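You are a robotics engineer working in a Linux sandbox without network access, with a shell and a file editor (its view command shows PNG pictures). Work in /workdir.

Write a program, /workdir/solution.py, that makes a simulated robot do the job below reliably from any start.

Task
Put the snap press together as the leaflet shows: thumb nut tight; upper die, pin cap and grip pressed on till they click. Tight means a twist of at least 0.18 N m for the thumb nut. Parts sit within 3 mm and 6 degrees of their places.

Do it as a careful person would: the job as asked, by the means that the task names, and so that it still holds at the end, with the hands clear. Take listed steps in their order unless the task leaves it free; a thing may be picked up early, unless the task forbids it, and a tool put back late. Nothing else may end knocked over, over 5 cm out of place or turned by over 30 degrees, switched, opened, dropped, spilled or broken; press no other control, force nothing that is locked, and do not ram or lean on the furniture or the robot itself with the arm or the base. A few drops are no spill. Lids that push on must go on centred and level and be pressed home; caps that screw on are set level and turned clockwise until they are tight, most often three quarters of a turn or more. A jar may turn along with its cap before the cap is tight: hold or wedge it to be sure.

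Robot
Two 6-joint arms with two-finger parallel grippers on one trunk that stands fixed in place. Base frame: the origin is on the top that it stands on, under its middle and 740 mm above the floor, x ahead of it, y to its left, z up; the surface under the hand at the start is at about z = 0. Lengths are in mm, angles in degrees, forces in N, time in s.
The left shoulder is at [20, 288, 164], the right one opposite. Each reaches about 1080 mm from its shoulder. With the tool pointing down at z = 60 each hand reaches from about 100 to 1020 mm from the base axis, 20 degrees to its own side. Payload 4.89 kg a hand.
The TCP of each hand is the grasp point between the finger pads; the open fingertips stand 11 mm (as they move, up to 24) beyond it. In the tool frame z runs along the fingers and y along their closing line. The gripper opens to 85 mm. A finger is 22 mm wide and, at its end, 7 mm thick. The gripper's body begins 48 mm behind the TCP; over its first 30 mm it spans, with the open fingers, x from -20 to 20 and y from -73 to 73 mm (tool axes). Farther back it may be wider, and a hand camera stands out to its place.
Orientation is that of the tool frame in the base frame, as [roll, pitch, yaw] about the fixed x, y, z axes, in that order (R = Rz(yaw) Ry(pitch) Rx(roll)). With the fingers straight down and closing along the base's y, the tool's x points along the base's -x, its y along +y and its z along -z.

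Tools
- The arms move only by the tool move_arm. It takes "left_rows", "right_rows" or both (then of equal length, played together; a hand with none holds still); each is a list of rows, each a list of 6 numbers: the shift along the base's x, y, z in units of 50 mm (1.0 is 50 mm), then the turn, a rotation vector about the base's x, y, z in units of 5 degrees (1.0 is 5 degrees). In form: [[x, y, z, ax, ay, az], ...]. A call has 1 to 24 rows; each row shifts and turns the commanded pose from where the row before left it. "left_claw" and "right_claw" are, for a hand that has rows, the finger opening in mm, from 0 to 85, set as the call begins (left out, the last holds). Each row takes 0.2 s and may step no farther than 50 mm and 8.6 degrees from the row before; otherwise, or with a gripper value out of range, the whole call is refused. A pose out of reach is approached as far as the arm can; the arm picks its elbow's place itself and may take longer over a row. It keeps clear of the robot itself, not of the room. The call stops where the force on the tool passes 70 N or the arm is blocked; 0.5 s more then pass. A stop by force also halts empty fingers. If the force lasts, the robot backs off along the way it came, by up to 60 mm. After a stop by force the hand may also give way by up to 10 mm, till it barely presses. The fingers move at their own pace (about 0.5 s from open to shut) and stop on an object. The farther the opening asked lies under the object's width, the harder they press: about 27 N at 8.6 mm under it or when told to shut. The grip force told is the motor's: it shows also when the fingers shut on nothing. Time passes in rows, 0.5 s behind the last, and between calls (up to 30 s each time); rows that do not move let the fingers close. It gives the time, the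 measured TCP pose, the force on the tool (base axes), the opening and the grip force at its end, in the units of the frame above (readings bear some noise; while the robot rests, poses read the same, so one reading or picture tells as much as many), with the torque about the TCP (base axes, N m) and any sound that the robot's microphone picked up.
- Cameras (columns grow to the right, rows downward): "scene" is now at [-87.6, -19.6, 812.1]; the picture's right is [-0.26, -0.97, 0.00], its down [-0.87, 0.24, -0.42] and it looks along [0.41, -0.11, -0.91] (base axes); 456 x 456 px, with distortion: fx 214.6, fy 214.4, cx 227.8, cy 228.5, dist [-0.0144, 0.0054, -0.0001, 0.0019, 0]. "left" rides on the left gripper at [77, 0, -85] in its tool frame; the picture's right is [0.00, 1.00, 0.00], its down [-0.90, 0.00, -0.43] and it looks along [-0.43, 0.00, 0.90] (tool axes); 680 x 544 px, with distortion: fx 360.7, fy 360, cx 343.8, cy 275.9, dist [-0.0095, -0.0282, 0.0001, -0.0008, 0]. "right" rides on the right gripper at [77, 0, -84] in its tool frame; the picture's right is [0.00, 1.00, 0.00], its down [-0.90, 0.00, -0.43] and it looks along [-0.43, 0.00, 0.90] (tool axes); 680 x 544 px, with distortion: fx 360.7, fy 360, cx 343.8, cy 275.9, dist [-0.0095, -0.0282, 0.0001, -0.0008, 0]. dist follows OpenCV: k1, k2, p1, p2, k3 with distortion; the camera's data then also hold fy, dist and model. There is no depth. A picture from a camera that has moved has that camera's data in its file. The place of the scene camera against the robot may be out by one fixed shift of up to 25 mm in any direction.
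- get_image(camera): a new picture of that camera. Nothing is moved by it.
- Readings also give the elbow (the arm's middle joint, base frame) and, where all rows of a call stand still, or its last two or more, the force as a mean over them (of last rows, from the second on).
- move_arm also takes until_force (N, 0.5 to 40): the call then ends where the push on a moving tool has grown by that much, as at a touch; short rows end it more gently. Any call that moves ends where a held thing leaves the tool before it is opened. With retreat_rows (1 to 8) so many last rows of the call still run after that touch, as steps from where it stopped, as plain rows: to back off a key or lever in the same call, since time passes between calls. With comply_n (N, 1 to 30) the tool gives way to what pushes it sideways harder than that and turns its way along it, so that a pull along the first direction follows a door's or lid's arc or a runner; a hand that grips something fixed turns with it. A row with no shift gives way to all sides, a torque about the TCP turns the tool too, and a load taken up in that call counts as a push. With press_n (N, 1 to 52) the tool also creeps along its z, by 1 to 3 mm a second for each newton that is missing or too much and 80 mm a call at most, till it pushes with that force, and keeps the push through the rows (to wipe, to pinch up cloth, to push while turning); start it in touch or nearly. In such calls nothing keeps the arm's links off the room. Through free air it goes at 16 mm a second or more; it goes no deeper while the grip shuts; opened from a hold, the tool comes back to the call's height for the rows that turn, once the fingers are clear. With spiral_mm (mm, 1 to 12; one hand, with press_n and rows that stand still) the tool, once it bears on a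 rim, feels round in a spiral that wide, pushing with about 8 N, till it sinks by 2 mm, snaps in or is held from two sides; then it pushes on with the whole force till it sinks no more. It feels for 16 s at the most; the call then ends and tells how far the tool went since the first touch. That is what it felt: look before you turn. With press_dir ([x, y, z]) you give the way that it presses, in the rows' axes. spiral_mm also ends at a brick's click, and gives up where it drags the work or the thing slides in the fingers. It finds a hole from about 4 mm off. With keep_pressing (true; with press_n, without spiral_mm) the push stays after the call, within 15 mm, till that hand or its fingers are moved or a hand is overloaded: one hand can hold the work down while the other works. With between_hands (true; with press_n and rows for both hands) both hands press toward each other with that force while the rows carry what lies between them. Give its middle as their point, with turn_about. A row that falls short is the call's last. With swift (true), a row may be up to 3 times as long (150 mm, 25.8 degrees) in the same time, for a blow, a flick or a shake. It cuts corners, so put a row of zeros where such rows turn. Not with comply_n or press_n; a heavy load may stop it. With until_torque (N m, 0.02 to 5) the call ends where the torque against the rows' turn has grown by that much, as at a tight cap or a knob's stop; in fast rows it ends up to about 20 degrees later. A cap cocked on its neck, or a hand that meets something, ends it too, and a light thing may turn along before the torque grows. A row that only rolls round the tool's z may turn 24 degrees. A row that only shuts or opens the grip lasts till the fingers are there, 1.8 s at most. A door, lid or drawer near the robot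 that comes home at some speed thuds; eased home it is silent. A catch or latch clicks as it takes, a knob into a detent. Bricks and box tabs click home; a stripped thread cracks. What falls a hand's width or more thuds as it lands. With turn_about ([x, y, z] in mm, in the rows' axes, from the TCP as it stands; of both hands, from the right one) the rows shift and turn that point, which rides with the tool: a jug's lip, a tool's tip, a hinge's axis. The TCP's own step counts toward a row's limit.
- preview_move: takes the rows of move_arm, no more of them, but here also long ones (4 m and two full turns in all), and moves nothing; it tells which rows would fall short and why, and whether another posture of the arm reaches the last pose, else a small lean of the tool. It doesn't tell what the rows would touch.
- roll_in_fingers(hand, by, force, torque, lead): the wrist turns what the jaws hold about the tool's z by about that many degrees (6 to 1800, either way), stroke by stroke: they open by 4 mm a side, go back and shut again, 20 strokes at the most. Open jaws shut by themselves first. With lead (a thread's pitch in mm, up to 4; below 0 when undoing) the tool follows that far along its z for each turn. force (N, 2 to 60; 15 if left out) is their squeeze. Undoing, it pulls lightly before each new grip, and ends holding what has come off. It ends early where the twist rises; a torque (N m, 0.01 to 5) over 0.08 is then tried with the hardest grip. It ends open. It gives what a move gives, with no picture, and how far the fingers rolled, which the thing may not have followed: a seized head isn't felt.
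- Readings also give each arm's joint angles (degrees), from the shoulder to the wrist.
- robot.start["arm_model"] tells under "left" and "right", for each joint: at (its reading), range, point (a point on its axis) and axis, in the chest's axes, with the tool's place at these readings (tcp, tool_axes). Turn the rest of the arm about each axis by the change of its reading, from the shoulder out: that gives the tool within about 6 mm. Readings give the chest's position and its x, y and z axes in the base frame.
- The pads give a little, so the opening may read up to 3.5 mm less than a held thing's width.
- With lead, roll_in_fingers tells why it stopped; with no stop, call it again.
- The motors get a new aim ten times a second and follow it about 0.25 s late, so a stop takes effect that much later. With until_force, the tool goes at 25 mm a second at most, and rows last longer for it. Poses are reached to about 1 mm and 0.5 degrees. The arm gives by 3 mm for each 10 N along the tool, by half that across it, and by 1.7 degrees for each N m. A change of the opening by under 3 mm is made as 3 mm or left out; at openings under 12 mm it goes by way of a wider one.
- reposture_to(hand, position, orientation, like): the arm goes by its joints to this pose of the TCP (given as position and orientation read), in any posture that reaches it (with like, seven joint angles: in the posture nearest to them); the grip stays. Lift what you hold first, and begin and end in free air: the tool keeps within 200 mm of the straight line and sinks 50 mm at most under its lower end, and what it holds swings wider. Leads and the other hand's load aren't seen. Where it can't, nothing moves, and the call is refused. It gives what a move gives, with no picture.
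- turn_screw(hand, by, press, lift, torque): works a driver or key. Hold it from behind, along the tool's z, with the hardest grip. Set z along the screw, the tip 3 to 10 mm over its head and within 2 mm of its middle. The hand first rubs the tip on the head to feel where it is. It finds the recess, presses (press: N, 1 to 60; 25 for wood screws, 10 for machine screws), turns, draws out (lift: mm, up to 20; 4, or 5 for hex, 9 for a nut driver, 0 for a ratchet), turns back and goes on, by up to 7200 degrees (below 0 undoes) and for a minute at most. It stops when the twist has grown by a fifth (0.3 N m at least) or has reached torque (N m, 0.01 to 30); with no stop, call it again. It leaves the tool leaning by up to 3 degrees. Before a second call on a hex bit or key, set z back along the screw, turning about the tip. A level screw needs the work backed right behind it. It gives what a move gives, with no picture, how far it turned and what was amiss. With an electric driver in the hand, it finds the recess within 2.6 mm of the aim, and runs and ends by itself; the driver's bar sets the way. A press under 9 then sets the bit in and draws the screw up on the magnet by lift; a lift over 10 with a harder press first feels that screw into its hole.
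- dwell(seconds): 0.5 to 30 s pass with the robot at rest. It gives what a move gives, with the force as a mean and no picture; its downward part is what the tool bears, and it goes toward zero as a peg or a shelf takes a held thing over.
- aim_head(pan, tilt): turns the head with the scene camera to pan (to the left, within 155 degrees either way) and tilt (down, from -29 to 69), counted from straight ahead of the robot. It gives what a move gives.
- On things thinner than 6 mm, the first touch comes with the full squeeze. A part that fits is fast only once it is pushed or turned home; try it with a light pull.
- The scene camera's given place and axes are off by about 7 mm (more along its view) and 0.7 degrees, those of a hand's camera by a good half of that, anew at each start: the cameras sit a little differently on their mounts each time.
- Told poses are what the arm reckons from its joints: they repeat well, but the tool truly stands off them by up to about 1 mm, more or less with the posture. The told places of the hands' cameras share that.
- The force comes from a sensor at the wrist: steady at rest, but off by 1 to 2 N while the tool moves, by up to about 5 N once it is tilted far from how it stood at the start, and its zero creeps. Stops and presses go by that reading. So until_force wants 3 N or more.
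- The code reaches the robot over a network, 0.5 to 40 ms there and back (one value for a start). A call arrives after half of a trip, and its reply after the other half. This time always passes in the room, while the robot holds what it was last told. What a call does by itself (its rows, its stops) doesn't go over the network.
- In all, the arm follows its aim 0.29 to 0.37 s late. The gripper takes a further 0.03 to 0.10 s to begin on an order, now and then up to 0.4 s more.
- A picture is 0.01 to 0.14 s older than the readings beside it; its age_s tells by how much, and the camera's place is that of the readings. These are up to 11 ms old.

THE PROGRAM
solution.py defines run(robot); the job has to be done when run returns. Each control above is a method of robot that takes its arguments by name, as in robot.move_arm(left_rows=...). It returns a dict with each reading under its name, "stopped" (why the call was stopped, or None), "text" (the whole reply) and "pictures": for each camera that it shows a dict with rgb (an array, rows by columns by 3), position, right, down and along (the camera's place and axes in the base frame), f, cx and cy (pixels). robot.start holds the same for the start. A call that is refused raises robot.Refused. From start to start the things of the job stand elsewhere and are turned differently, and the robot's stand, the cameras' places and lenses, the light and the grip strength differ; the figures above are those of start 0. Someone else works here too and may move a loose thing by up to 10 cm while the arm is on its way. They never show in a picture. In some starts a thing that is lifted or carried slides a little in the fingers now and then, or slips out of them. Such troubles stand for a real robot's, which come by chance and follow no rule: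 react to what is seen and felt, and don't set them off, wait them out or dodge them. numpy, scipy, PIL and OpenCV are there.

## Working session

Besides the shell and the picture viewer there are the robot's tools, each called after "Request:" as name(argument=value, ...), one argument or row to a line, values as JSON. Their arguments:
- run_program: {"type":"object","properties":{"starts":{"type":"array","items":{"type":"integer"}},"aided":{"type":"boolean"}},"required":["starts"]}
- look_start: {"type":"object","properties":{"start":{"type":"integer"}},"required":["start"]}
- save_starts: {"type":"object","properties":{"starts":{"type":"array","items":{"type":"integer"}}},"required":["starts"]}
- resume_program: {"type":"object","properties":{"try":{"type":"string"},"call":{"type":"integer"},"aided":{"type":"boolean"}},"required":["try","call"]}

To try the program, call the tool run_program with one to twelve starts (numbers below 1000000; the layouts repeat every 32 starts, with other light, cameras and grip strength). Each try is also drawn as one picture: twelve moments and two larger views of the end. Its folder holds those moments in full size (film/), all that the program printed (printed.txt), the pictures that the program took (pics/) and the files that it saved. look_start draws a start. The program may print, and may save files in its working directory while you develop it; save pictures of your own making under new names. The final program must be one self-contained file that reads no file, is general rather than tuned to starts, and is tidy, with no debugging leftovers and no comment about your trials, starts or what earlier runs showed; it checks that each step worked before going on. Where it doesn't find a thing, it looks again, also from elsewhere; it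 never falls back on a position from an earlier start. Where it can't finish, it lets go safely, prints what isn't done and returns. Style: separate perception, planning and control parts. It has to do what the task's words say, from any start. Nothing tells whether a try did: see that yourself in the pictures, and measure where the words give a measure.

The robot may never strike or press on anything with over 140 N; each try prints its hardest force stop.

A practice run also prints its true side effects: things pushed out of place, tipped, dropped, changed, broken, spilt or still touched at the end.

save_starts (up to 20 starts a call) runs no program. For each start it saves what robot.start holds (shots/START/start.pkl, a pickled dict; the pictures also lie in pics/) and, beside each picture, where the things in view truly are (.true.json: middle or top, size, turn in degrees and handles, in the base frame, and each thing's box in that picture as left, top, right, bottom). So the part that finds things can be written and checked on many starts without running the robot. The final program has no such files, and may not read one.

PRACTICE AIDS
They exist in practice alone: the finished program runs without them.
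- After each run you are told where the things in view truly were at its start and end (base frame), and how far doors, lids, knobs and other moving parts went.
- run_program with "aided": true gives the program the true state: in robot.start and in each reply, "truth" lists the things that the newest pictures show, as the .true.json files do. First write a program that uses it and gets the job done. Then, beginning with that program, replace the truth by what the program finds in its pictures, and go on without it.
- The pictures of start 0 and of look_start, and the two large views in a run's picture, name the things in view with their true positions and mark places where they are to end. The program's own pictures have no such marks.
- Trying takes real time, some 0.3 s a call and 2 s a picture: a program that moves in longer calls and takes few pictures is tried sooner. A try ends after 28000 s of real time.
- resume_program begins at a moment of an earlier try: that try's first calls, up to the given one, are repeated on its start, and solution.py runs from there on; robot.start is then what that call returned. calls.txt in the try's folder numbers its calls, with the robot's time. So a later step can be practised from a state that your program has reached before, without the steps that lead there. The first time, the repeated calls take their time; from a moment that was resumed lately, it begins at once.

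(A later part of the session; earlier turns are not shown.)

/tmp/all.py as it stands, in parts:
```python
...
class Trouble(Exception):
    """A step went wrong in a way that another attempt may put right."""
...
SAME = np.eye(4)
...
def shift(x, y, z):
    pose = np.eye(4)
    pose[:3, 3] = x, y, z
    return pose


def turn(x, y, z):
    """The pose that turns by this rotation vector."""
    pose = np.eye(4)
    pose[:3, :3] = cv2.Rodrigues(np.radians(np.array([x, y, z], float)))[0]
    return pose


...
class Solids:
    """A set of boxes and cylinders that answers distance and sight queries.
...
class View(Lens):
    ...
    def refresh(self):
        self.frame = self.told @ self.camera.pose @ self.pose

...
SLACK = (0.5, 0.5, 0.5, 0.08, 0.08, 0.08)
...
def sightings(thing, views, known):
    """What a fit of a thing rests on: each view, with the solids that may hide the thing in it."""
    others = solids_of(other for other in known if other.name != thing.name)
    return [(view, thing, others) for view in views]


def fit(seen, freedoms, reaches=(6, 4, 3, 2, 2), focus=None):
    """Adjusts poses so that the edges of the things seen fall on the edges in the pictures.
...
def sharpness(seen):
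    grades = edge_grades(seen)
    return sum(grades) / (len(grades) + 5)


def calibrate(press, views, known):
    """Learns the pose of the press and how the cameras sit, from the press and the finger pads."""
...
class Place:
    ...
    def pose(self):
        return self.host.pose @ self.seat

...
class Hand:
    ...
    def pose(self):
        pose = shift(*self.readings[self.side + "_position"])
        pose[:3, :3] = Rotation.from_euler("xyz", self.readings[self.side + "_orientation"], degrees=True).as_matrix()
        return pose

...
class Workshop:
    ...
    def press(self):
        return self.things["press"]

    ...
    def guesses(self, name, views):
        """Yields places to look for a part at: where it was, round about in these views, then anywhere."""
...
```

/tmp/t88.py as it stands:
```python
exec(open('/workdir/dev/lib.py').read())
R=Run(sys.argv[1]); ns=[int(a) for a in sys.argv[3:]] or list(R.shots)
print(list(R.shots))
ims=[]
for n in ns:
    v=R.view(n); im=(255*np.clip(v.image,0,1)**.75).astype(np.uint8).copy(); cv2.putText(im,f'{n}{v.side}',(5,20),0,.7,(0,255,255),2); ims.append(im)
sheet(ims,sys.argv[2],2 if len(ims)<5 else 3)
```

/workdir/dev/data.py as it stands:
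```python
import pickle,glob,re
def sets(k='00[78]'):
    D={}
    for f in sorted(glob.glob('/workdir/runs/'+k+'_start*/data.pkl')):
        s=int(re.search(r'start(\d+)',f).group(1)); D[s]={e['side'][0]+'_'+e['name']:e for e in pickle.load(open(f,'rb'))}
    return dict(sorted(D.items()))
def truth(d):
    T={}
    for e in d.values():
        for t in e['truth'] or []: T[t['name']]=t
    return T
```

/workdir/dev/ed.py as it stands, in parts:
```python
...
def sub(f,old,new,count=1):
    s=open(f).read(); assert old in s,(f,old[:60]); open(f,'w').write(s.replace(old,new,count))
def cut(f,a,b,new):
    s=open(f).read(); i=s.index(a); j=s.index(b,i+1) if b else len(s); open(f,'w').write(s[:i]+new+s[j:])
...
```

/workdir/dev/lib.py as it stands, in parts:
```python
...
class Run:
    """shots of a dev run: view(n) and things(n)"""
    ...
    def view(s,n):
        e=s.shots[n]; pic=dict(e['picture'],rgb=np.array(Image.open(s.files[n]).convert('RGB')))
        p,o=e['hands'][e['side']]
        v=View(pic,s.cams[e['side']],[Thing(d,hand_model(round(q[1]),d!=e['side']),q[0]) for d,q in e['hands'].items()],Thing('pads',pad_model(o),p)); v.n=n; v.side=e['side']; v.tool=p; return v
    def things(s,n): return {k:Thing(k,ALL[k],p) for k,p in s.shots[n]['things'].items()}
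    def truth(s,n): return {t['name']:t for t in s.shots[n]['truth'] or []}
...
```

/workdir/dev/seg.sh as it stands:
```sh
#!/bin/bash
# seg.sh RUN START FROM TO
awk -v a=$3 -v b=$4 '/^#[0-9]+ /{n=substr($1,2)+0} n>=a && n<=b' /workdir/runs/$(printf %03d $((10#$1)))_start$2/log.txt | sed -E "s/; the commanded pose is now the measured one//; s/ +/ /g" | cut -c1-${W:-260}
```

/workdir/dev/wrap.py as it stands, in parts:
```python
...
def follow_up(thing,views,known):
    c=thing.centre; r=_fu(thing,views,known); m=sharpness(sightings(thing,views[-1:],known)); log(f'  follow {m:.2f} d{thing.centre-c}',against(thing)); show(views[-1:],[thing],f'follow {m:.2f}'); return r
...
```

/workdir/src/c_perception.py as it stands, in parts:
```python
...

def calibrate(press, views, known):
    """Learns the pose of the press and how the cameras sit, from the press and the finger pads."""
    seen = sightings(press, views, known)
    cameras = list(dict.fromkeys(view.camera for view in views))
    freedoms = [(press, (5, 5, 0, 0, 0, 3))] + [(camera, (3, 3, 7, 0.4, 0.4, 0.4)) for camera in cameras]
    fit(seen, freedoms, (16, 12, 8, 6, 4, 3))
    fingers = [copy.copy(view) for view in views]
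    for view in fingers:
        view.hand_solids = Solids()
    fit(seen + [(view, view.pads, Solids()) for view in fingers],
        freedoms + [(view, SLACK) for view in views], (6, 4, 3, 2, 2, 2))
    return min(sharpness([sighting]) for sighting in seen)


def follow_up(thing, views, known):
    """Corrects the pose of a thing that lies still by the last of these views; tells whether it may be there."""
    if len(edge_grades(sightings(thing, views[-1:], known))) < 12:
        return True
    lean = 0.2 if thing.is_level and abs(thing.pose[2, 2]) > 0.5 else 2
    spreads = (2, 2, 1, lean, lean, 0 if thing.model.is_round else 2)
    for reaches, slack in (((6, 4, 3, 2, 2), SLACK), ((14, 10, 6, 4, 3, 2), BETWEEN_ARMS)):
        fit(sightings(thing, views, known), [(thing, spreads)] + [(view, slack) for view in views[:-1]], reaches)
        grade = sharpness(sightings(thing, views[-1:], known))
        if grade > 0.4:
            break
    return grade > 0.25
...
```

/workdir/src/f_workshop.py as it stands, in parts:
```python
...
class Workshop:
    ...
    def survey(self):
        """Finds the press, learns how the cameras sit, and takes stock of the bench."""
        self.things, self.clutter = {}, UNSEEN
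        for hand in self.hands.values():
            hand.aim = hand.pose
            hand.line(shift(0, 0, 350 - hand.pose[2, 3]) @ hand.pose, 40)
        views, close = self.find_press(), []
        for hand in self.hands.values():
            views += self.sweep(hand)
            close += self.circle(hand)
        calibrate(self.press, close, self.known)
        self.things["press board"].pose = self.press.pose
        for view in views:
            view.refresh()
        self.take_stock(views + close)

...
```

```bash
cd /workdir; W=250 dev/seg.sh 047 217 50 220
```

```text
#54 t52 calib 0.14 press c[335.76 41.94 106.65] ax[-0. -0. 1.] err[ 5.76 11.94 8.65] tilt 0 [ 1.83 -1.62 4.87 0.58 -0.2 -0.59] [-0.67 1.31 -5.04 -0.41 0.03 0.47]
#54 t52 search 0.59 leaflet c[ 567.53 -243.24 131.41] ax[ 0. -0. 1.] err[-17.47 2.76 -1.59] tilt 0 6s
#54 t52 search 0.51 small board c[334.15 278.81 14.85] ax[0. 0. 1.] err[ 4.15 3.81 -0.15] tilt 0 6s
#54 t52 search 0.39 lever board c[ 339.12 -244.1 14.85] ax[-0. -0. 1.] err[-0.88 0.9 -0.15] tilt 0 8s
#54 t52 search 0.63 edge guide c[ 342.18 -243.45 23. ] ax[ 0. -0. 1.] err[ 2.18 6.55 -6. ] tilt 0 13s
#54 t52 search 0.50 press lever c[ 421.69 -205.82 27.87] ax[-0.14 -0.02 0.99] err[ 6.69 24.18 -12.13] tilt 65 11s
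#54 t52 search 0.49 lever grip c[ 272.71 -344.79 23.19] ax[0.73 0.67 0.11] err[-2.29 3.21 4.19] tilt 87 10s
#54 t52 search 0.37 pivot pin c[327.09 380.69 42.16] ax[ 0. 0.65 -0.76] err[ 67.09 555.69 8.16] tilt 180 9s
#54 t52 search 0.45 guide bushing c[231.3 381.99 22.63] ax[ 0. -0. 1.] err[ 4.3 -0.01 3.63] tilt 0 10s
#54 t52 search 0.51 thumb nut c[323.83 396.77 26.4 ] ax[ 0. -0. 1.] err[-4.17 -3.23 18.4 ] tilt 0 13s
#54 t52 search 0.51 pin cap c[ 353.04 -367.48 6.34] ax[-0. -0. 1.] err[ 2.04 1.52 -0.66] tilt 0 14s
#54 t52 search 0.40 return spring c[351.44 177.23 8.25] ax[ 0. -0. 1.] err[ 6.44 3.23 -4.75] tilt 0 10s
#54 t52 == state survey
#62 t92 search 0.51 edge guide c[ 335.45 -251.78 37.07] ax[ 0.12 -0.04 0.99] err[-4.55 -1.78 8.07] tilt 0 10s
#70 t109 search 0.76 edge guide c[ 342.25 -255.93 24.26] ax[ 0.01 -0.03 1. ] err[ 2.25 -5.93 -4.74] tilt 0 9s
#70 t109 plan right w4 to seat tip r4.9 h28.2 pick h91 t32 camdn 14s
#75 t139 follow 0.16 d[0.95 1.35 0.92] edge guide c[ 343.2 -254.58 25.18] ax[-0. -0.01 1. ] err[ 3.2 -4.58 -3.82] tilt 0
#75 t139 TROUBLE edge guide : the edge guide has been moved @ ['step', 'mount', 'fetch', 'pick'] l:[500.7 464.1 400. ] h-153 t0 camup o85.2 F[-0.1 0.1 -0.3] r:[ 355.3 -317.9 96.6] h90 t32 camdn o15.3 F[ 0.3 -1.1 0.2]
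#75 t139 == state trouble
#81 t146 press [0.62] [335.1 25.76 0.04 0.04 0.08 0.52] [330.0, 30.0, 98.0]
#90 t157 search 0.50 edge guide c[ 337.81 -248.07 36.6 ] ax[-0.06 -0.04 1. ] err[-2.19 1.93 7.6 ] tilt 0 12s
#98 t175 search 0.67 edge guide c[ 343.49 -251.76 20.71] ax[0.01 0.01 1. ] err[ 3.49 -1.76 -8.29] tilt 0 10s
#98 t175 plan none 89s
#98 t175 plan right w4 to seat tip r2.8 h23.2 pick h91 t24 camup 8s
#103 t209 follow 0.83 d[-1.92 0.68 1.37] edge guide c[ 341.57 -251.09 22.08] ax[-0. 0. 1.] err[ 1.57 -1.09 -6.92] tilt 0
#109 t217 follow 0.72 d[-0.4 0.11 1.11] edge guide c[ 341.17 -250.97 23.19] ax[-0. 0. 1.] err[ 1.17 -0.97 -5.81] tilt 0
#115 t226 picked edge guide opening 3.9 cpu 1s
#115 t226 == state picked edge guide
#120 t246 [move_arm] {'until_force': 8.0} r:p[302.8 -27.9 105.9] F[-1.1 -0.3 -1.5] T[ 0.06 -0.12 0.02] o3.9 g31.8 stop=stopped in row 8 (right hand): ASKED 
#131 t256 press [0.17, 0.62, 0.44] [333.75 24.29 1.53 0.07 0.11 -0.29] [330.0, 30.0, 98.0]
#131 t256 slid search 10s [ 2.21 -0.04 0.31 -0.15 -1.6 0.19]
#131 t256 gauge 0.22 h-0 t25 camup views 3 d[0. 0. 0.] r[-0. -0. 0.] slack [0. 0. 0.] [-0.51 -1.57 0.3 ] [-0.77 -2.04 -2.92] edge guide c[329.72 -15.78 79.89] ax[0. 0. 1.] err[-1.28 0.22 -3.11] tilt 4 | host [ 0. 0. -0.]
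#145 t285 press [0.13, 0.6, 0.37] [332.93 24.42 1.14 -0.02 0.13 -0.16] [330.0, 30.0, 98.0]
#145 t285 slid search 10s [ 1.03 0.11 -0.77 -0.39 -1.06 0.51]
#145 t285 gauge 0.20 h0 t25 camup views 3 d[0. 0. 0.] r[-0. -0. 0.] slack [0. 0. 0.] [-0.12 -1.45 0.3 ] [-0.64 -2.4 -5.97] edge guide c[327.18 29.78 73.04] ax[ 0.01 -0. 1. ] err[-0.82 -0.22 -1.96] tilt 6 | host [0. 0. 0.]
#149 t302 [move_arm] {'until_force': 6} r:p[300.7 16.3 104.5] F[-3.7 0.2 -2.8] T[0.05 0.04 0.03] o3.9 g32.1 stop=stopped in row 3 (right hand): ASKED 
#149 t302 slide left 37.11 F[-3.7 0.2 -2.8] off [ 0.55 -0.11 37.11 -0.07 0.05 0.12]
#150 t321 [move_arm] {'press_n': 8, 'press_dir': [-0.0021924291589477955, -0.0003113789717840766, -0.9999975481457286], 'spiral_mm': 3} r:p[303.2 14.5 81.8] F[ 1.9 -0.2 6. ] T[0.21 0. 0.01] o4.5 g32.3 stop= {'the right tool went since the first touch
#150 t321 ["right joints allow a turn about the tool's z of: [300.0, -50.0]", 'the right tool went since the first touch: [0.5, -2.0, -1.4]']
#151 t322 [move_arm] {'until_force': 6} r:p[302.9 14.4 81.9] F[-0.1 0.1 1.6] T[ 0.12 -0.08 0.03] o3.9 g32.6 stop=stopped in row 3 (right hand): ASKED 
#151 t322 slide left 15.10 F[-0.1 0.1 1.6] off [-0.28 0.15 15.1 0.27 -0.02 0.13]
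#152 t339 [move_arm] {'press_n': 8, 'press_dir': [-0.0021924291589477955, -0.0003113789717840766, -0.9999975481457286], 'spiral_mm': 3} r:p[302.5 17.1 81.4] F[-3. -2.4 8.1] T[ 0.21 -0.09 0.01] o4.5 g31.7 stop= {'the right tool went since the first to
#152 t339 ["right joints allow a turn about the tool's z of: [300.0, -50.0]", 'the right tool went since the first touch: [-0.5, 2.5, -0.7]']
#153 t341 TROUBLE edge guide : the edge guide doesn't go in @ ['step', 'mount', 'insert'] l:[379. 29.5 141. ] h-180 t60 camdn o85.2 F[ 0.5 -0.8 3.3] r:[301.6 16.2 101.8] h-3 t25 camup o3.9 F[-5.4 -0.7 -6.9]
#153 t341 == state trouble
#157 t346 [move_arm] {'until_force': 8.0} r:p[301.3 13.8 103.5] F[-4.3 -2.8 -3.1] T[ 0.11 -0.03 0.03] o3.9 g32.3 stop=stopped in row 3 (right hand): ASKED 
#159 t348 [move_arm] {'until_force': 8.0} r:p[301.2 16.4 103.7] F[-4.3 -0.7 -0.6] T[ 0.08 -0.09 0.04] o3.9 g32.6 stop=stopped in row 3 (right hand): ASKED 
#161 t351 [move_arm] {'until_force': 8.0} r:p[295.2 16.7 118.7] F[-1.3 -0.6 -0.8] T[ 0.11 -0.1 0.02] o3.9 g32.7 stop=stopped in row 6 (right hand): ASKED 
#163 t354 [move_arm] {'until_force': 8.0} r:p[300.5 15.9 105.8] F[-2.3 -0.9 -0.6] T[ 0.1 -0.06 0.04] o3.9 g32.2 stop=stopped in row 4 (right hand): ASKED 
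#164 t354 TROUBLE : the right hand is caught @ ['withdraw'] l:[386.4 29.4 154.2] h-180 t60 camdn o85.2 F[ 0.3 -1.8 2.6] r:[302.1 16.2 102.4] h-2 t25 camup o3.9 F[-4. -0.5 -0.9]
#164 t354 == state trouble
#170 t361 press [0.75] [325.83 25.21 -0.46 0.08 -0.03 1.27] [331.0, 30.0, 98.0]
#179 t371 search 0.62 edge guide c[321.01 22.65 43.18] ax[ 0.18 -0.48 0.86] err[-9.99 -0.35 -5.82] tilt 31 4s
#179 t371 plan right w4 to seat tip r4.9 h28.2 pick h52 t33 camdn 1s
#186 t387 follow 0.69 d[2.58 5.61 4.46] edge guide c[323.59 28.26 47.64] ax[ 0.15 -0.5 0.85] err[-7.41 5.26 -1.36] tilt 31
#191 t395 follow 0.51 d[ 0.06 -0.69 -0.42] edge guide c[323.65 27.57 47.22] ax[ 0.15 -0.51 0.85] err[-7.35 4.57 -1.78] tilt 31
#195 t401 picked edge guide opening 3.9 cpu 1s
#195 t401 == state picked edge guide
#210 t423 press [0.14, 0.18, 0.58] [326.63 24.6 1.22 0.09 -0.04 1.31] [331.0, 30.0, 98.0]
#210 t423 slid search 9s [ 0.93 -0.15 -0.23 0.47 0.22 0.56]
#210 t423 gauge 0.18 h2 t30 camdn views 3 d[0. 0. 0.] r[ 0. -0. -0.] slack [0. 0. 0.] [-0.78 0.12 -0.18] [-0.82 -2.3 -0.39] edge guide c[319.7 29.97 72.2 ] ax[-0. -0. 1.] err[-7.3 -0.03 -5.8 ] tilt 6 | host [0. 0. 0.]
#214 t440 [move_arm] {'until_force': 6} r:p[287.7 16. 80. ] F[ 0.4 -0.4 0.6] T[ 0.16 -0.16 0.07] o3.9 g32.0 stop=stopped in row 12 (right hand): ASKED 
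#214 t440 slide left 15.84 F[ 0.4 -0.4 0.6] off [ 0.82 0.22 15.85 -0.26 -0.03 -0.21]
#215 t447 [move_arm] {'press_n': 8, 'press_dir': [0.0006580762558291033, 0.0015664460054063232, -0.9999985565902101], 'spiral_mm': 3} r:p[285.6 19.9 68.3] F[-0.2 -0.6 2.3] T[ 0.13 -0.05 0.07] o3.9 g32.3 stop=stopped in row 2 (right hand): it sank and
#215 t447 ["right joints allow a turn about the tool's z of: [120.0, -230.0]", 'the right tool went since the first touch: [-2.3, 4.2, -11.4]', 'stopped in row 2 (right hand): it sank and bears again, or is held from two sides']
#216 t448 [move_arm] {'until_force': 6} r:p[285.5 20. 68.3] F[-0.5 -0.4 2. ] T[ 0.13 -0.14 0.08] o3.9 g32.3 stop=stopped in row 3 (right hand): ASKED 
#216 t448 slide left 5.53 F[-0.5 -0.4 2. ] off [-0.05 0.09 5.53 -0. -0.1 -0. ]
#217 t454 [move_arm] {'press_n': 8, 'press_dir': [0.0006580762558291033, 0.0015664460054063232, -0.9999985565902101], 'spiral_mm': 3} r:p[284.1 20. 68. ] F[ 0.8 -1.2 1.4] T[ 0.1 -0.07 0.01] o3.9 g31.9 stop=stopped in row 2 (right hand): it sank and b
#217 t454 ["right joints allow a turn about the tool's z of: [120.0, -230.0]", 'the right tool went since the first touch: [-1.5, 0.0, -0.4]', 'stopped in row 2 (right hand): it sank and bears again, or is held from two sides']
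#218 t456 TROUBLE edge guide : the edge guide doesn't go in @ ['step', 'mount', 'insert'] l:[371.3 29.8 139.4] h180 t60 camdn o85.2 F[ 0.8 -1. 3.7] r:[284.1 19.9 101.9] h3 t32 camdn o3.9 F[-0.5 -1. -1.1]
#218 t456 == state trouble
```

```bash
cd /workdir; W=250 dev/seg.sh 047 217 0 53; grep -h " calib " runs/*/log.txt | cut -c1-200 | awk '{print $4}' | sort | tr '\n' ' '; python3 /tmp/t88.py 047_start217 /tmp/a.png 6 | tail -1;  cat dev/wrap.py
```

```text
#10 t8 search 0.56 press c[338.14 44.75 106.65] ax[-0. -0. 1.] err[ 8.14 14.75 8.65] tilt 0 2s
0.14 0.51 0.52 0.52 0.52 0.52 0.53 0.53 0.54 0.54 0.55 0.55 0.55 0.55 0.55 0.56 0.56 0.56 0.56 0.56 0.57 0.58 0.58 0.58 0.58 0.58 0.58 0.58 0.58 0.58 0.59 0.59 0.59 0.59 0.59 0.60 0.60 0.60 0.61 0.61 0.62 0.62 0.62 0.62 [6, 10, 16, 20, 24, 28, 32, 38, 42, 46, 50, 54, 58, 62, 66, 70, 75, 81, 86, 90, 94, 98, 103, 109, 123, 127, 131, 137, 141, 145, 170, 174, 179, 186, 191, 201, 205, 210, 236, 240, 244, 248, 252, 259, 263, 267, 271, 275, 281, 285, 289, 295, 299, 303, 308, 314, 319, 323, 327, 331, 337, 341, 354, 358, 362, 366, 370, 377, 381, 385, 389, 393, 399, 403, 407, 412, 417, 436, 440, 449]


# ---------------------------------------------------------------- dev wrapper
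import pickle, base64, zlib, time, traceback, re
from PIL import Image
np.set_printoptions(precision=2, suppress=True, linewidth=200)
def dsc(P): return f'h{math.degrees(math.atan2(P[1,2],P[0,2])):.0f} t{angle_between(P[:3,2],-UP):.0f} cam{"up" if P[2,0]>=0 else "dn"}'
def six(p): return np.r_[p[:3,3],rotation_vector(p)]
class Proxy:
    def __init__(s, robot, n=0):
        s._r=robot; s.n=n; s.start=robot.start; s.Refused=robot.Refused; s.verbose=False; s.truth={}; s.t=robot.start.get('t',0); s.shots=[]
        s.truth.update({t['name']:t for t in robot.start.get('truth') or []})
    def __getattr__(s, k):
        f=getattr(s._r,k)
        def call(**a):
            r=f(**a); s.n+=1; s.t=r.get('t',s.t); s.last=r
            s.truth.update({t['name']:t for t in r.get('truth') or []})
            known={'t','text','stopped','pictures','truth','chest position','chest axes','head pan, tilt'}
            extra={q:v for q,v in r.items() if q not in known and (not q.startswith(('left','right','stopped in')) or 'reach' in q)}
            if k=='preview_move':
                if 'short' in r['text']: log('   PREVIEW',r['text'][:200])
                return r
            if k!='get_image' and (s.verbose or 'spiral_mm' in a or r['stopped'] or extra or 'click' in r['text'] or 'thud' in r['text']):
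                o={q:v for q,v in a.items() if not q.endswith('rows')}
                msg=' '.join(f"{d[0]}:p{np.array(r[d+'_position'])} F{np.array(r[d+'_contact_force'])} T{np.array(r[d+'_wrist_torque'])} o{r[d+'_opening']} g{r[d+'_grip_force']}" for d in('left','right') if d+'_rows' in a or a.get('hand')==d)
                log(f'   [{k}] {o} {msg} stop={(r["stopped"] or '').replace('the force on the tool changed by as much as was asked; the commanded pose now lies on the row','ASKED').replace("'s line, as far along as the tool got",'')} {extra or ""}')
                if s.verbose==2: log(r['text'])
                elif 'spiral_mm' in a: log('   ',[l for l in r['text'].splitlines() if ':' not in l[:22] or 'spiral' in l or 'felt' in l])
            return r
        return call
PX=None; TILES=[]; SHOTS=[]
LOG=[]
def log(*a): LOG.append(f'#{PX.n} t{PX.t:.0f} '+' '.join(map(str,a)))
def tile(v,things,others=None,size=300,pad=14,label='',focus=None):
    others=others or Solids(); P=[]
    for t in things: P.append(v.outline(t,Solids.union([others]+[o.solids for o in things if o is not t]))[1])
    uv=np.vstack(P); f=v.project(carry(focus.pose,np.vstack(focus.model.hulls))) if focus else uv
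    if not len(f): return np.zeros((size,size,3),np.uint8)
    c=(f.min(0)+f.max(0))/2; S=size/((f.max(0)-f.min(0)).max()+2*pad)
    M=np.array([[S,0,size/2-S*c[0]],[0,S,size/2-S*c[1]]])
    im=cv2.warpAffine((255*np.clip(v.image,0,1)**.75).astype(np.uint8),M,(size,size),flags=cv2.INTER_CUBIC)
    for q in uv:
        x,y=np.round(M[:,:2]@q+M[:,2]).astype(int)
        if 0<x<size and 0<y<size: im[y-1:y+1,x-1:x+1]=(255,0,255)
    cv2.putText(im,label,(3,14),0,.45,(0,255,255)); return im
def flush_tiles():
    for k in range(0,len(TILES),24):
        ims=TILES[k:k+24]
        while len(ims)%6: ims.append(np.zeros_like(ims[0]))
        Image.fromarray(np.vstack([np.hstack(ims[i:i+6]) for i in range(0,len(ims),6)])).save(f'tiles{k//24}.jpg',quality=88)
    pickle.dump(SHOTS,open('shots.pkl','wb'))
TN={'press':'press frame','small board':'small parts board','leaflet':'press leaflet'}
def against(t):
    q=PX.truth.get(TN.get(t.name,t.name))
    s=f'{t.name} c{t.centre} ax{t.pose[:3,2]}'
    return s+(f' err{t.centre-q["centre"]} tilt {q["tilt"]}' if q else '')
def state_of(job):
    s=job.shop
    return dict(things={n:t.pose for n,t in s.things.items()},clutter=s.clutter.rows.astype(np.float32),job={k:v for k,v in vars(job).items() if k not in('shop','shunned')},shunned=job.shunned.rows,
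      shop={k:v for k,v in vars(s).items() if k not in('things','clutter','hands','ruled_out')},
      hands={d:dict(cam=h.camera.pose,cast=h.camera.cast,aim=h.aim,held=h.held,handle=h.load and PARTS[h.load.name].handles.index(h.handle),load=h.load and h.load.name) for d,h in s.hands.items()},n=PX.n)
ALL=lambda:{**MODELS,'press':PRESS,'press board':PRESS_BOARD,'small board':SMALL_BOARD,'lever board':LEVER_BOARD,'leaflet':LEAFLET}
def restore(job,st):
    s=job.shop; s.things={n:Thing(n,ALL()[n],p) for n,p in st['things'].items()}; s.clutter=Solids(st['clutter']); vars(job).update(st['job']); vars(s).update(st['shop'])
    for d,h in s.hands.items():
        q=st['hands'][d]; h.camera.pose=q['cam']; h.camera.cast=q['cast']; h.aim=q['aim']; h.held=q['held']; h.load=s.things.get(q['load'])
        if h.load: h.handle=PARTS[h.load.name].handles[q.get('handle') or 0]
    s.mounted=[n for n in s.mounted if n in PARTS]; job.shunned=Solids(st.get('shunned',()))
    PX.n=CALL or st['n']
def mark(label=''):
    pickle.dump(state_of(JOB),open(f'state{PX.n}.pkl','wb')); log('== state',label)
def patch(cls,name,after=None,before=None):
    f=getattr(cls,name)
    def g(self,*a,**k):
        if before: before(self,*a,**k)
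        t0=time.process_time(); r=f(self,*a,**k)
        if after: after(self,r,time.process_time()-t0,*a,**k)
        return r
    setattr(cls,name,g)
def _pic(h,r,dt): h._pic=r
patch(Hand,'picture',_pic)
def _look(s,v,dt,h):
    v.n=PX.n; v.side=h.side
    SHOTS.append(dict(n=PX.n,side=h.side,picture={k:x for k,x in h._pic.items() if k!='rgb'},hands={d:(q.pose,q.opening) for d,q in s.hands.items()},cam=h.camera.pose,cast=h.camera.cast,
        things={t.name:t.pose for t in s.known},truth=PX.last.get('truth'),load={d:q.load and q.load.name for d,q in s.hands.items()}))
patch(Workshop,'look',_look)
def show(views,things,label,focus=None,pad=14):
    for v in views: TILES.append(tile(v,things,solids_of(t for t in JOB.shop.known if t not in things),label=f'{v.n}{v.side[0]} {label}',focus=focus or things[0],pad=pad))
_search=search
def search(thing,views,*a,**k):
    t0=time.process_time(); R=_search(thing,views,*a,**k)
    if R: log(f'  search {R[0][0]:.2f} {against(R[0][1])} {time.process_time()-t0:.0f}s')
    else: log('  search nothing',thing.name)
    return R
_plan=plan_move
def plan_move(thing,place,spots,ob):
    t0=time.process_time(); r=_plan(thing,place,spots,ob)
    if r is None: log(f'  plan none {time.process_time()-t0:.0f}s')
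    else:
        side,h,g,goal=r; tip=carry(inverse(h.frame)@g,(0,0,24))
        log(f'  plan {side} w{h.width} to {"seat" if goal is place else goal.host.name+str(goal.pose[:3,3])} tip r{np.hypot(*tip[:2]):.1f} h{tip[2]:.1f} pick {dsc(thing.pose@g)} {time.process_time()-t0:.0f}s')
    return r
_cal=calibrate
def calibrate(press,views,known):
    m=_cal(press,views,known); log(f'  calib {m:.2f}',against(press),*[six(c.pose) for c in dict.fromkeys(v.camera for v in views)]); return m
_fu=follow_up
def follow_up(thing,views,known):
    c=thing.centre; r=_fu(thing,views,known); m=sharpness(sightings(thing,views[-1:],known)); log(f'  follow {m:.2f} d{thing.centre-c}',against(thing)); show(views[-1:],[thing],f'follow {m:.2f}'); return r
def retry(f,*a):
    for k in range(3):
        try: return f(*a)
        except Trouble as e: log('TROUBLE',e)
    raise Trouble('gave up')
def _loc(s,views,dt,name): show(views,[s.things[name]],name)
patch(Workshop,'locate',_loc)
def _tp(s,r,dt,views,hand): log('  press',[round(float(sharpness(sightings(s.press,[v],s.known))),2) for v in views],six(s.press.pose),(PX.truth.get('press frame') or {}).get('centre'))
patch(Workshop,'track_press',_tp)
def _g0(s,h,pl,views): s._held=h.held
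def _g(s,m,dt,h,pl,views):
    host=pl.host
    m=sharpness(sightings(h.load,views,s.shop.known))
    d=h.held@shift(*h.load.model.centre); e=s._held@shift(*h.load.model.centre); del s._held
    log(f'  gauge {m:.2f} {dsc(h.pose)} views {len(views)} d{d[:3,3]-e[:3,3]} r{rotation_vector(d@inverse(e))} slack',*[six(v.pose)[:3] for v in views],against(h.load),'| host',six(inverse(s.shop.press.pose)@host.pose)[:3])
    show(views,list(dict.fromkeys([h.load,host,s.shop.press])),f'{h.load.name} {m:.2f}',pad=40)
patch(Assembly,'gauge',_g,_g0)
patch(Assembly,'pick',lambda s,r,dt,h,t,*a:(log(f'  picked {t.name} opening {h.opening} cpu {dt:.0f}s'),mark('picked '+t.name)))
patch(Assembly,'slide',lambda s,r,dt,h,pl,*a,**k:log(f'  slide left {r:.2f} F{h.force} off',np.r_[(h.pose@h.held-pl.pose)[:3,3],rotation_vector(h.pose@h.held@inverse(pl.pose))]))
_inspect=Assembly.inspect
def _in(s,name,pose):
    views=[]; old=Workshop.look
    def look(w,h): views.append(old(w,h)); return views[-1]
    Workshop.look=look
    try: _inspect(s,name,pose)
    finally:
        Workshop.look=old; t=s.shop.things[name]; m=[round(float(sharpness(sightings(t,[v],s.shop.known))),2) for v in views]
        log(f'  inspect {m} off {t.centre-t.at(pose).centre}',against(t)); show(views,[t],f'insp',pad=25)
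Assembly.inspect=_in
def attempt(action,*a):
    try: action(*a)
    except Trouble as e:
        log('TROUBLE',*[x for x in a[:1] if isinstance(x,str)],':',e,'@',[x.name for x in traceback.extract_tb(e.__traceback__) if x.name not in('g','attempt')],*[f'{d[0]}:{h.pose[:3,3]} {dsc(h.pose)} o{h.opening} F{h.force}' for d,h in JOB.shop.hands.items()]); mark('trouble'); FAILS.append(e)
        if len(FAILS)>=MAXFAIL: raise
        return False
    except Exception as e: log('BUG',*a[:1],traceback.format_exc()[-900:]); mark('bug'); raise
    if action.__name__=='step':
        log('DONE',a[0]); mark(a[0]+' done')
        if a[0]==LAST: raise Trouble('enough')
    return True
FAILS=[]; MAXFAIL=8; LAST=None
def _st(s,r,dt,h,poses,tw):
    if r[0]<999 or tw>.3:
        h.robot.get_image(camera=h.side); q=PX.truth.get('thumb nut') or {}; log(f'  stroke {tw} reached {r[0]} aside {r[1]} nut',q.get('yaw'),q.get('centre'))
patch(Assembly,'stroke',_st)
_slid=slid
def slid(thing,pinch,views,known):
    t0=time.process_time(); r=_slid(thing,pinch,views,known); dt=time.process_time()-t0
    if dt>1.5: log(f'  slid search {dt:.0f}s',six(inverse(pinch)@r@inverse(thing.pose)@pinch))
    return r
def verdict():
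    P=PX.truth.get('press frame')
    if not P: return
    want={'edge guide':(-5,5,41),'thumb nut':(-70,5,42.3),'lower die':(0,-35,43.7),'guide bushing':(0,-35,120.6),'return spring':(0,-35,147),'ram':(0,-35,125),'upper die':(0,-35,78),'press lever':(0,-39.5,192),'pivot pin':(-2,30.5,180),'pin cap':(23,30.5,180),'lever grip':(0,-114,199)}
    F=shift(*P['centre'][:2],0)@turn(0,0,P['yaw']+90)
    log('VERDICT press',P['centre'],P['yaw'],{n[-5:]:round(float(np.linalg.norm(carry(F,w)-PX.truth[n]['centre'])),1) for n,w in want.items() if n in PX.truth})
def run(robot):
    global PX,JOB
    PX=Proxy(robot); JOB=Assembly(Workshop(PX))
    if STATE: restore(JOB,pickle.loads(zlib.decompress(base64.b64decode(STATE))))
    try: script(JOB,JOB.shop)
    except Exception as e: log(traceback.format_exc()[-900:]); print(repr(e))
    finally: log('end'); flush_tiles(); open('log.txt','w').write('\n'.join(LOG)+'\n')
```

```bash
cd /workdir; for d in runs/04[57]*; do echo $(basename $d) $(grep -h "search.* press c" $d/log.txt | head -1| sed -E 's/.*search ([0-9.]+).*err(\[[^]]*\]).*/\1 \2/') $(grep -h " calib " $d/log.txt | sed -E 's/.*calib ([0-9.]+).*err(\[[^]]*\]) tilt 0/\1 \2/'); done; python3 /tmp/t88.py 047_start217 /tmp/a.png 6 10 24 28 32 46 50 54 >/dev/null
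```

```text
045_start128 0.67 [-0.32 10.37 8.65] 0.55 [-0.28 10.42 8.65] [ -0.21 0.17 -11.03 -0.22 0.24 0.38] [-1.12 -1.43 3.64 -0.03 0.06 0.15]
045_start130 0.62 [-3.15 9.99 8.65] 0.53 [-0.24 11.11 8.65] [ 2.45 -4.57 -3.46 0.11 0.22 -0.34] [-1.24 3.22 -2.16 -0.11 0.13 -0.35]
045_start131 0.70 [-0.81 8.25 8.65] 0.58 [0.48 9.59 8.65] [ 1.56 -0.99 2.85 -0.39 -0.05 -0.44] [-3.82 1.08 -2.33 -0.06 0.38 -0.31]
045_start132 0.57 [2.78 9.48 8.65] 0.52 [-0.69 10.7 8.65] [-2.55 -3.95 4.39 -0.17 -0.01 0.38] [-2.12 -1.26 -4.01 -0.27 0.2 0.12]
045_start136 0.75 [-0.12 15.21 8.65] 0.62 [-0.8 11.95 8.65] [-2.67 -1.36 -1.43 -0.21 0.03 -0.26] [-0.79 -0.61 1.31 0.22 -0.13 -0.21]
045_start137 0.69 [-1.25 7.13 8.65] 0.59 [-1.04 10.24 8.65] [-2.54 0.28 -9.09 0.22 -0. -0.51] [ 1.34 -1.35 4.15 0.07 0.14 0.08]
045_start138 0.59 [-2.75 17.06 8.65] 0.59 [ 0.55 10.87 8.65] [-1.98 3.12 -8.31 -0.42 -0.17 0.15] [-0.41 1.2 7.33 -0.2 0.09 -0.01]
045_start142 0.53 [3.55 8.94 8.65] 0.52 [-0.89 10.31 8.65] [ 3.9 -2.97 -1.74 0.11 -0.21 -0.27] [-2.96 -1. 7.05 0.05 -0.24 -0.05]
045_start145 0.66 [3.29 9.86 8.65] 0.56 [-0.36 11.78 8.65] [3.71 2.06 4.26 0.21 0.17 0.39] [ 0.36 -1.61 -6.99 0.05 -0.02 -0.02]
045_start157 0.69 [ 2.62 11.39 8.65] 0.58 [ 0.41 10.82 8.65] [ 6.66 1.27 -4.65 -0.06 0.02 0.16] [ 0.32 -3.09 4.69 -0.17 0.15 0.14]
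045_start158 0.70 [-4.22 9.18 8.65] 0.60 [ 0.02 12.22 8.65] [ 3.42 2.36 -1.07 -0.41 0.24 0.02] [ 2.96 8.15 -5.21 0.1 -0.44 -0.39]
047_start193 0.66 [ 0.41 16.75 8.65] 0.51 [-0.2 10.3 8.65] [-1.5 -0.92 -7.1 -0.26 0.15 0.08] [-1.67 -0.78 6.61 0.06 -0.29 -0.11]
047_start197 0.58 [4.26 9.52 8.65] 0.62 [ 0.9 10.11 8.65] [-0.1 -4.19 4.6 -0. -0.26 0.07] [-3.69 0.69 6.22 -0.24 0.09 0.3 ]
047_start207 0.57 [-3.57 3.73 8.65] 0.61 [-0.25 10.7 8.65] [ 3.96 2.77 6.59 -0.37 0.3 -0.08] [ 2.34 -2.15 -0.99 0.08 0.31 0.49]
047_start208 0.60 [ 2.95 11.09 8.65] 0.58 [0.94 9.98 8.65] [-0.27 -0.85 -2.43 -0.26 -0.13 -0.06] [ 0.24 -2.26 -0.6 0.11 -0.11 -0.37]
047_start211 0.66 [0.22 7.08 8.65] 0.61 [ 0.25 11.13 8.65] [ 3.39 1.85 4.73 0.1 0.52 -0.05] [ 0.55 1.26 -5.32 0.11 0.12 -0.03]
047_start212 0.57 [ 2.53 13.27 8.65] 0.52 [ 0.67 11.2 8.65] [ 0.26 -1.07 1.05 0.1 -0.21 -0.04] [ 3.54 -0.91 -0.69 -0.21 0.18 0.24]
047_start213 0.74 [-1.85 8.99 8.65] 0.58 [ 0.17 11.85 8.65] [ 0.03 2.63 6. 0.38 -0.29 -0.04] [ 1.74 2.86 2.39 0.34 0.19 -0.16]
047_start214 0.51 [-0.96 18.06 8.65] 0.52 [ 0.1 12.29 8.65] [-1.78 2.2 -8.21 0.05 0.38 -0.23] [ 4.43 -6.06 -2.5 -0.03 -0.51 -0.4 ]
047_start216 0.62 [ 0.52 13.39 8.65] 0.56 [-0.48 11.7 8.65] [-2.83 4.26 0.8 0.32 0.29 -0.29] [-1.19 -1.92 6.74 -0.01 0.34 -0.15]
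047_start217 0.56 [ 8.14 14.75 8.65] 0.14 [ 5.76 11.94 8.65] [ 1.83 -1.62 4.87 0.58 -0.2 -0.59] [-0.67 1.31 -5.04 -0.41 0.03 0.47]
```

View /tmp/a.png

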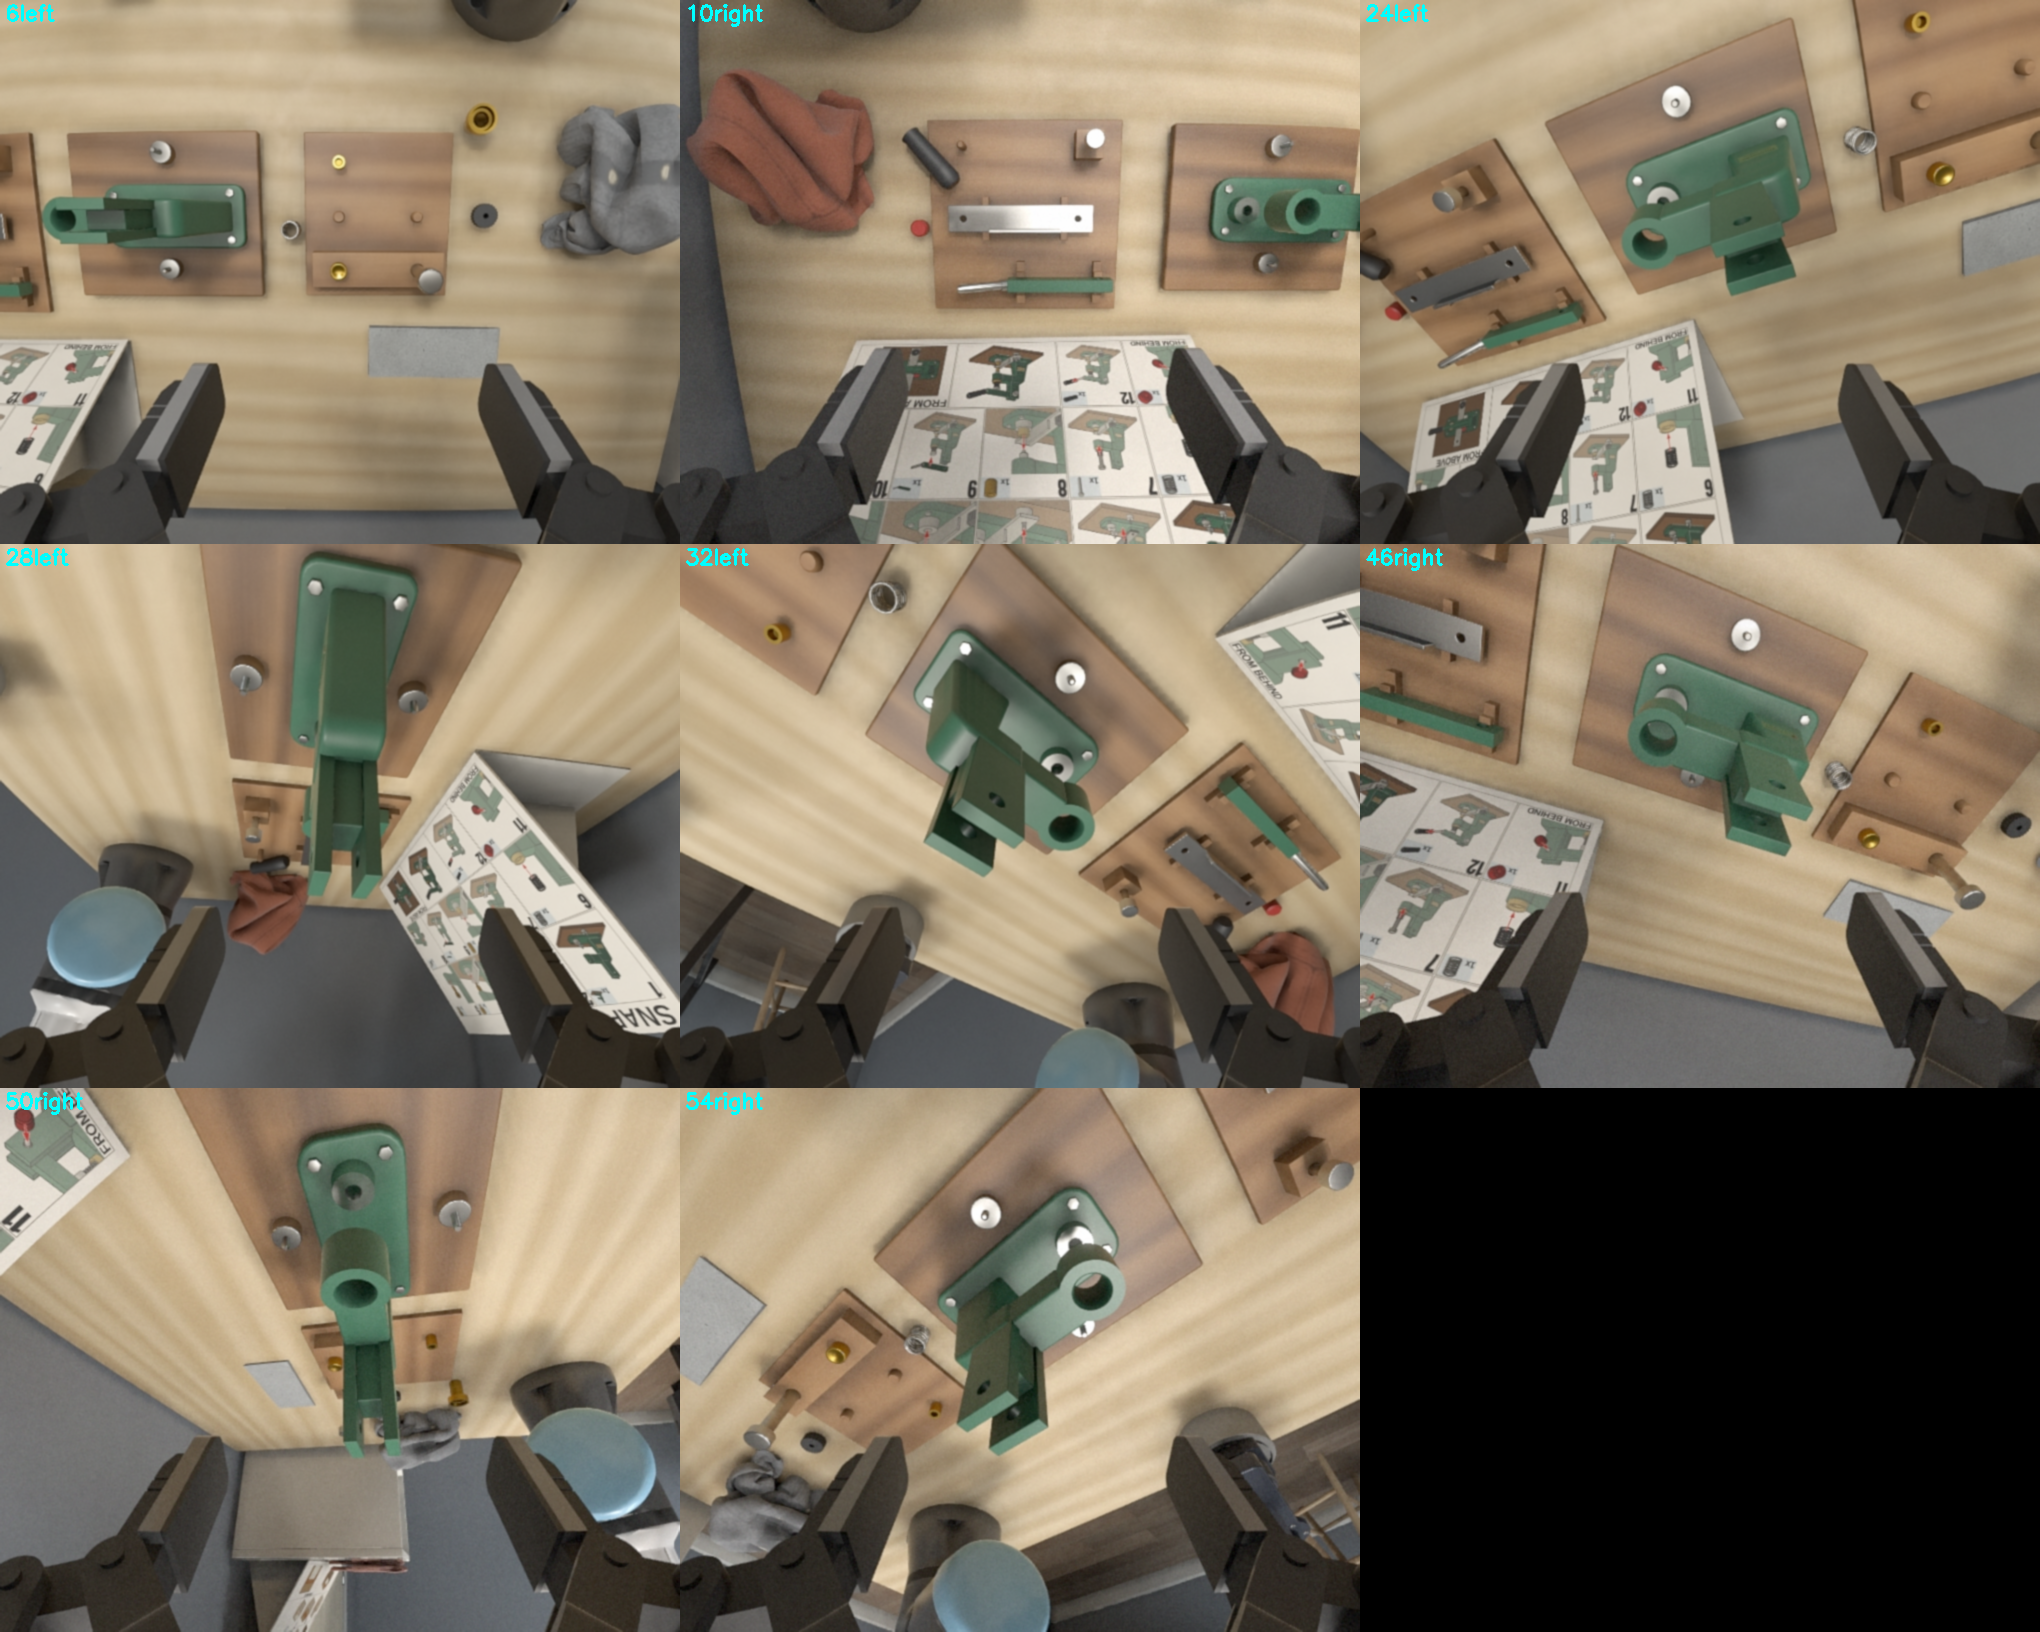

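```bash
cd /workdir; pkill -f mem.log; cat > /tmp/t101.py <<'E'
exec(open('/workdir/dev/lib.py').read())
rng=np.random.default_rng(1)
runs=sys.argv[2:] or [os.path.basename(d) for d in sorted(glob.glob('/workdir/runs/04[0457]_*'))]
N=int(sys.argv[1]); bad=tot=0; T=0
for k in runs:
    R=Run(k); ns=list(R.shots)[:12]; cl=ns[4:7]+ns[9:12]
    th=R.things(cl[0]); 
    if 'press' not in th: print(k,'skip'); continue
    out=[]
    for trial in range(N):
        for c in R.cams.values(): c.pose=SAME
        V=[R.view(n) for n in cl]
        th=R.things(cl[0]); press=th['press']
        if trial:
            err={s:shift(*rng.normal(0,(2,2,3)))@turn(*rng.normal(0,.2,3)) for s in R.cams}
            for v in V: v.told=v.told@err[v.side]; v.refresh()
            press.pose=shift(*rng.normal(0,3,2),0)@press.pose@turn(0,0,rng.normal(0,1)); th['press board'].pose=press.pose
        t0=time.time(); r=calibrate(press,V,list(th.values())); T+=time.time()-t0
        m=min(sharpness([s]) for s in sightings(press,V,list(th.values())))
        tr=R.truth(cl[0]).get('press frame'); e=press.pose[:2,3]-np.array(tr['centre'][:2]) if tr else 0
        out.append(f'{m:.2f}({np.linalg.norm(e):.1f})'); tot+=1; bad+=m<.45
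    print(k,*out,flush=True)
print(bad,tot,T/tot)
E
export OMP_NUM_THREADS=1; time python3 /tmp/t101.py 4 047_start217 047_start214 047_start207 047_start212 045_start138 045_start158 045_start142 045_start130
```

```text
047_start217 0.14(6.0) 0.14(7.2) 0.15(3.0) 0.25(0.8)
047_start214 0.52(1.3) 0.52(1.3) 0.52(1.3) 0.52(1.3)
047_start207 0.61(0.4) 0.61(0.4) 0.16(4.5) 0.20(7.2)
047_start212 0.52(0.7) 0.52(0.7) 0.52(0.7) 0.52(0.7)
045_start138 0.59(0.6) 0.59(0.3) 0.59(0.3) 0.59(0.6)
045_start158 0.60(1.2) 0.60(1.2) 0.60(1.2) 0.60(1.2)
045_start142 0.52(1.1) 0.20(0.6) 0.22(0.8) 0.52(0.9)
045_start130 0.53(0.3) 0.53(0.3) 0.53(0.2) 0.53(0.2)
8 32 1.013013556599617
real	0m39.626s
user	0m38.751s
sys	0m0.486s
```

```bash
cd /workdir; cat > /tmp/e1.py <<'E'
exec(open('/workdir/dev/ed.py').read())
cut(C,'def calibrate(press','def follow_up(','''def calibrate(press, views, known):
    """Learns the pose of the press and how the cameras sit, from the press and the finger pads.

    Tells whether all views bear the result out; if they don't, it has begun anew from several guesses.
    """
    seen, guess = sightings(press, views, known), press.pose
    cameras = list(dict.fromkeys(view.camera for view in views))
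    freedoms = [(press, (5, 5, 0, 0, 0, 3))] + [(camera, (3, 3, 7, 0.4, 0.4, 0.4)) for camera in cameras]
    for x, y in sorted(itertools.product((0, -7, 7), repeat=2), key=np.linalg.norm):
        press.pose = shift(x, y, 0) @ guess
        for view in views:
            view.pose = view.camera.pose = SAME
            view.refresh()
        fit(seen, freedoms, (36, 30, 24, 20, 16, 12, 8, 6, 4, 3))
        fingers = [copy.copy(view) for view in views]
        for view in fingers:
            view.hand_solids = Solids()
        fit(seen + [(view, view.pads, Solids()) for view in fingers],
            freedoms + [(view, SLACK) for view in views], (6, 4, 3, 2, 2, 2))
        if min(sharpness([sighting]) for sighting in seen) > 0.38:
            return True
    return False


''')
sub(F,'''        calibrate(self.press, close, self.known)
''','''        if not calibrate(self.press, close, self.known):
            raise Trouble("the pictures of the press don't agree")
''')
E
cat dev/ed.py; python3 /tmp/e1.py; sed -i "s/m=_cal(press,views,known); log(f'  calib {m:.2f}'/m=_cal(press,views,known); log(f'  calib {m} {min(sharpness([q]) for q in sightings(press,views,known)):.2f}'/" dev/wrap.py; export OMP_NUM_THREADS=1; sed -i 's/t0=time.time(); r=calibrate(press,V,list(th.values())); T+=time.time()-t0/t0=time.time(); r=calibrate(press,V,list(th.values())); dt=time.time()-t0; T+=dt/; s/({np.linalg.norm(e):.1f})/({np.linalg.norm(e):.1f},{dt:.0f}s)/' /tmp/t101.py; time python3 /tmp/t101.py 4 047_start217 047_start214 047_start207 047_start212 045_start138 045_start158 045_start142 045_start130
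```

```text
import re
def sub(f,old,new,count=1):
    s=open(f).read(); assert old in s,(f,old[:60]); open(f,'w').write(s.replace(old,new,count))
def cut(f,a,b,new):
    s=open(f).read(); i=s.index(a); j=s.index(b,i+1) if b else len(s); open(f,'w').write(s[:i]+new+s[j:])
A,B,C,D,E,F,G=(f'/workdir/src/{n}.py' for n in('a_geometry','b_models','c_perception','d_planning','e_control','f_workshop','g_job'))
W='/workdir/dev/wrap.py'
047_start217 0.58(0.8,1s) 0.58(0.8,1s) 0.58(0.8,1s) 0.58(0.8,1s)
047_start214 0.52(1.3,1s) 0.52(1.3,1s) 0.52(1.3,1s) 0.52(1.3,1s)
047_start207 0.61(0.4,1s) 0.61(0.4,1s) 0.61(0.4,1s) 0.61(0.4,1s)
047_start212 0.52(0.7,1s) 0.52(0.7,1s) 0.52(0.7,1s) 0.52(0.7,1s)
045_start138 0.59(0.3,1s) 0.59(0.3,1s) 0.59(0.3,1s) 0.59(0.3,1s)
045_start158 0.60(1.2,1s) 0.60(1.2,1s) 0.60(1.2,1s) 0.60(1.2,1s)
045_start142 0.52(1.1,1s) 0.52(1.1,1s) 0.52(1.1,1s) 0.52(1.1,1s)
045_start130 0.53(0.2,2s) 0.53(0.3,2s) 0.53(0.2,2s) 0.53(0.2,2s)
0 32 1.2292353510856628
real	0m45.589s
user	0m45.158s
sys	0m0.408s
```

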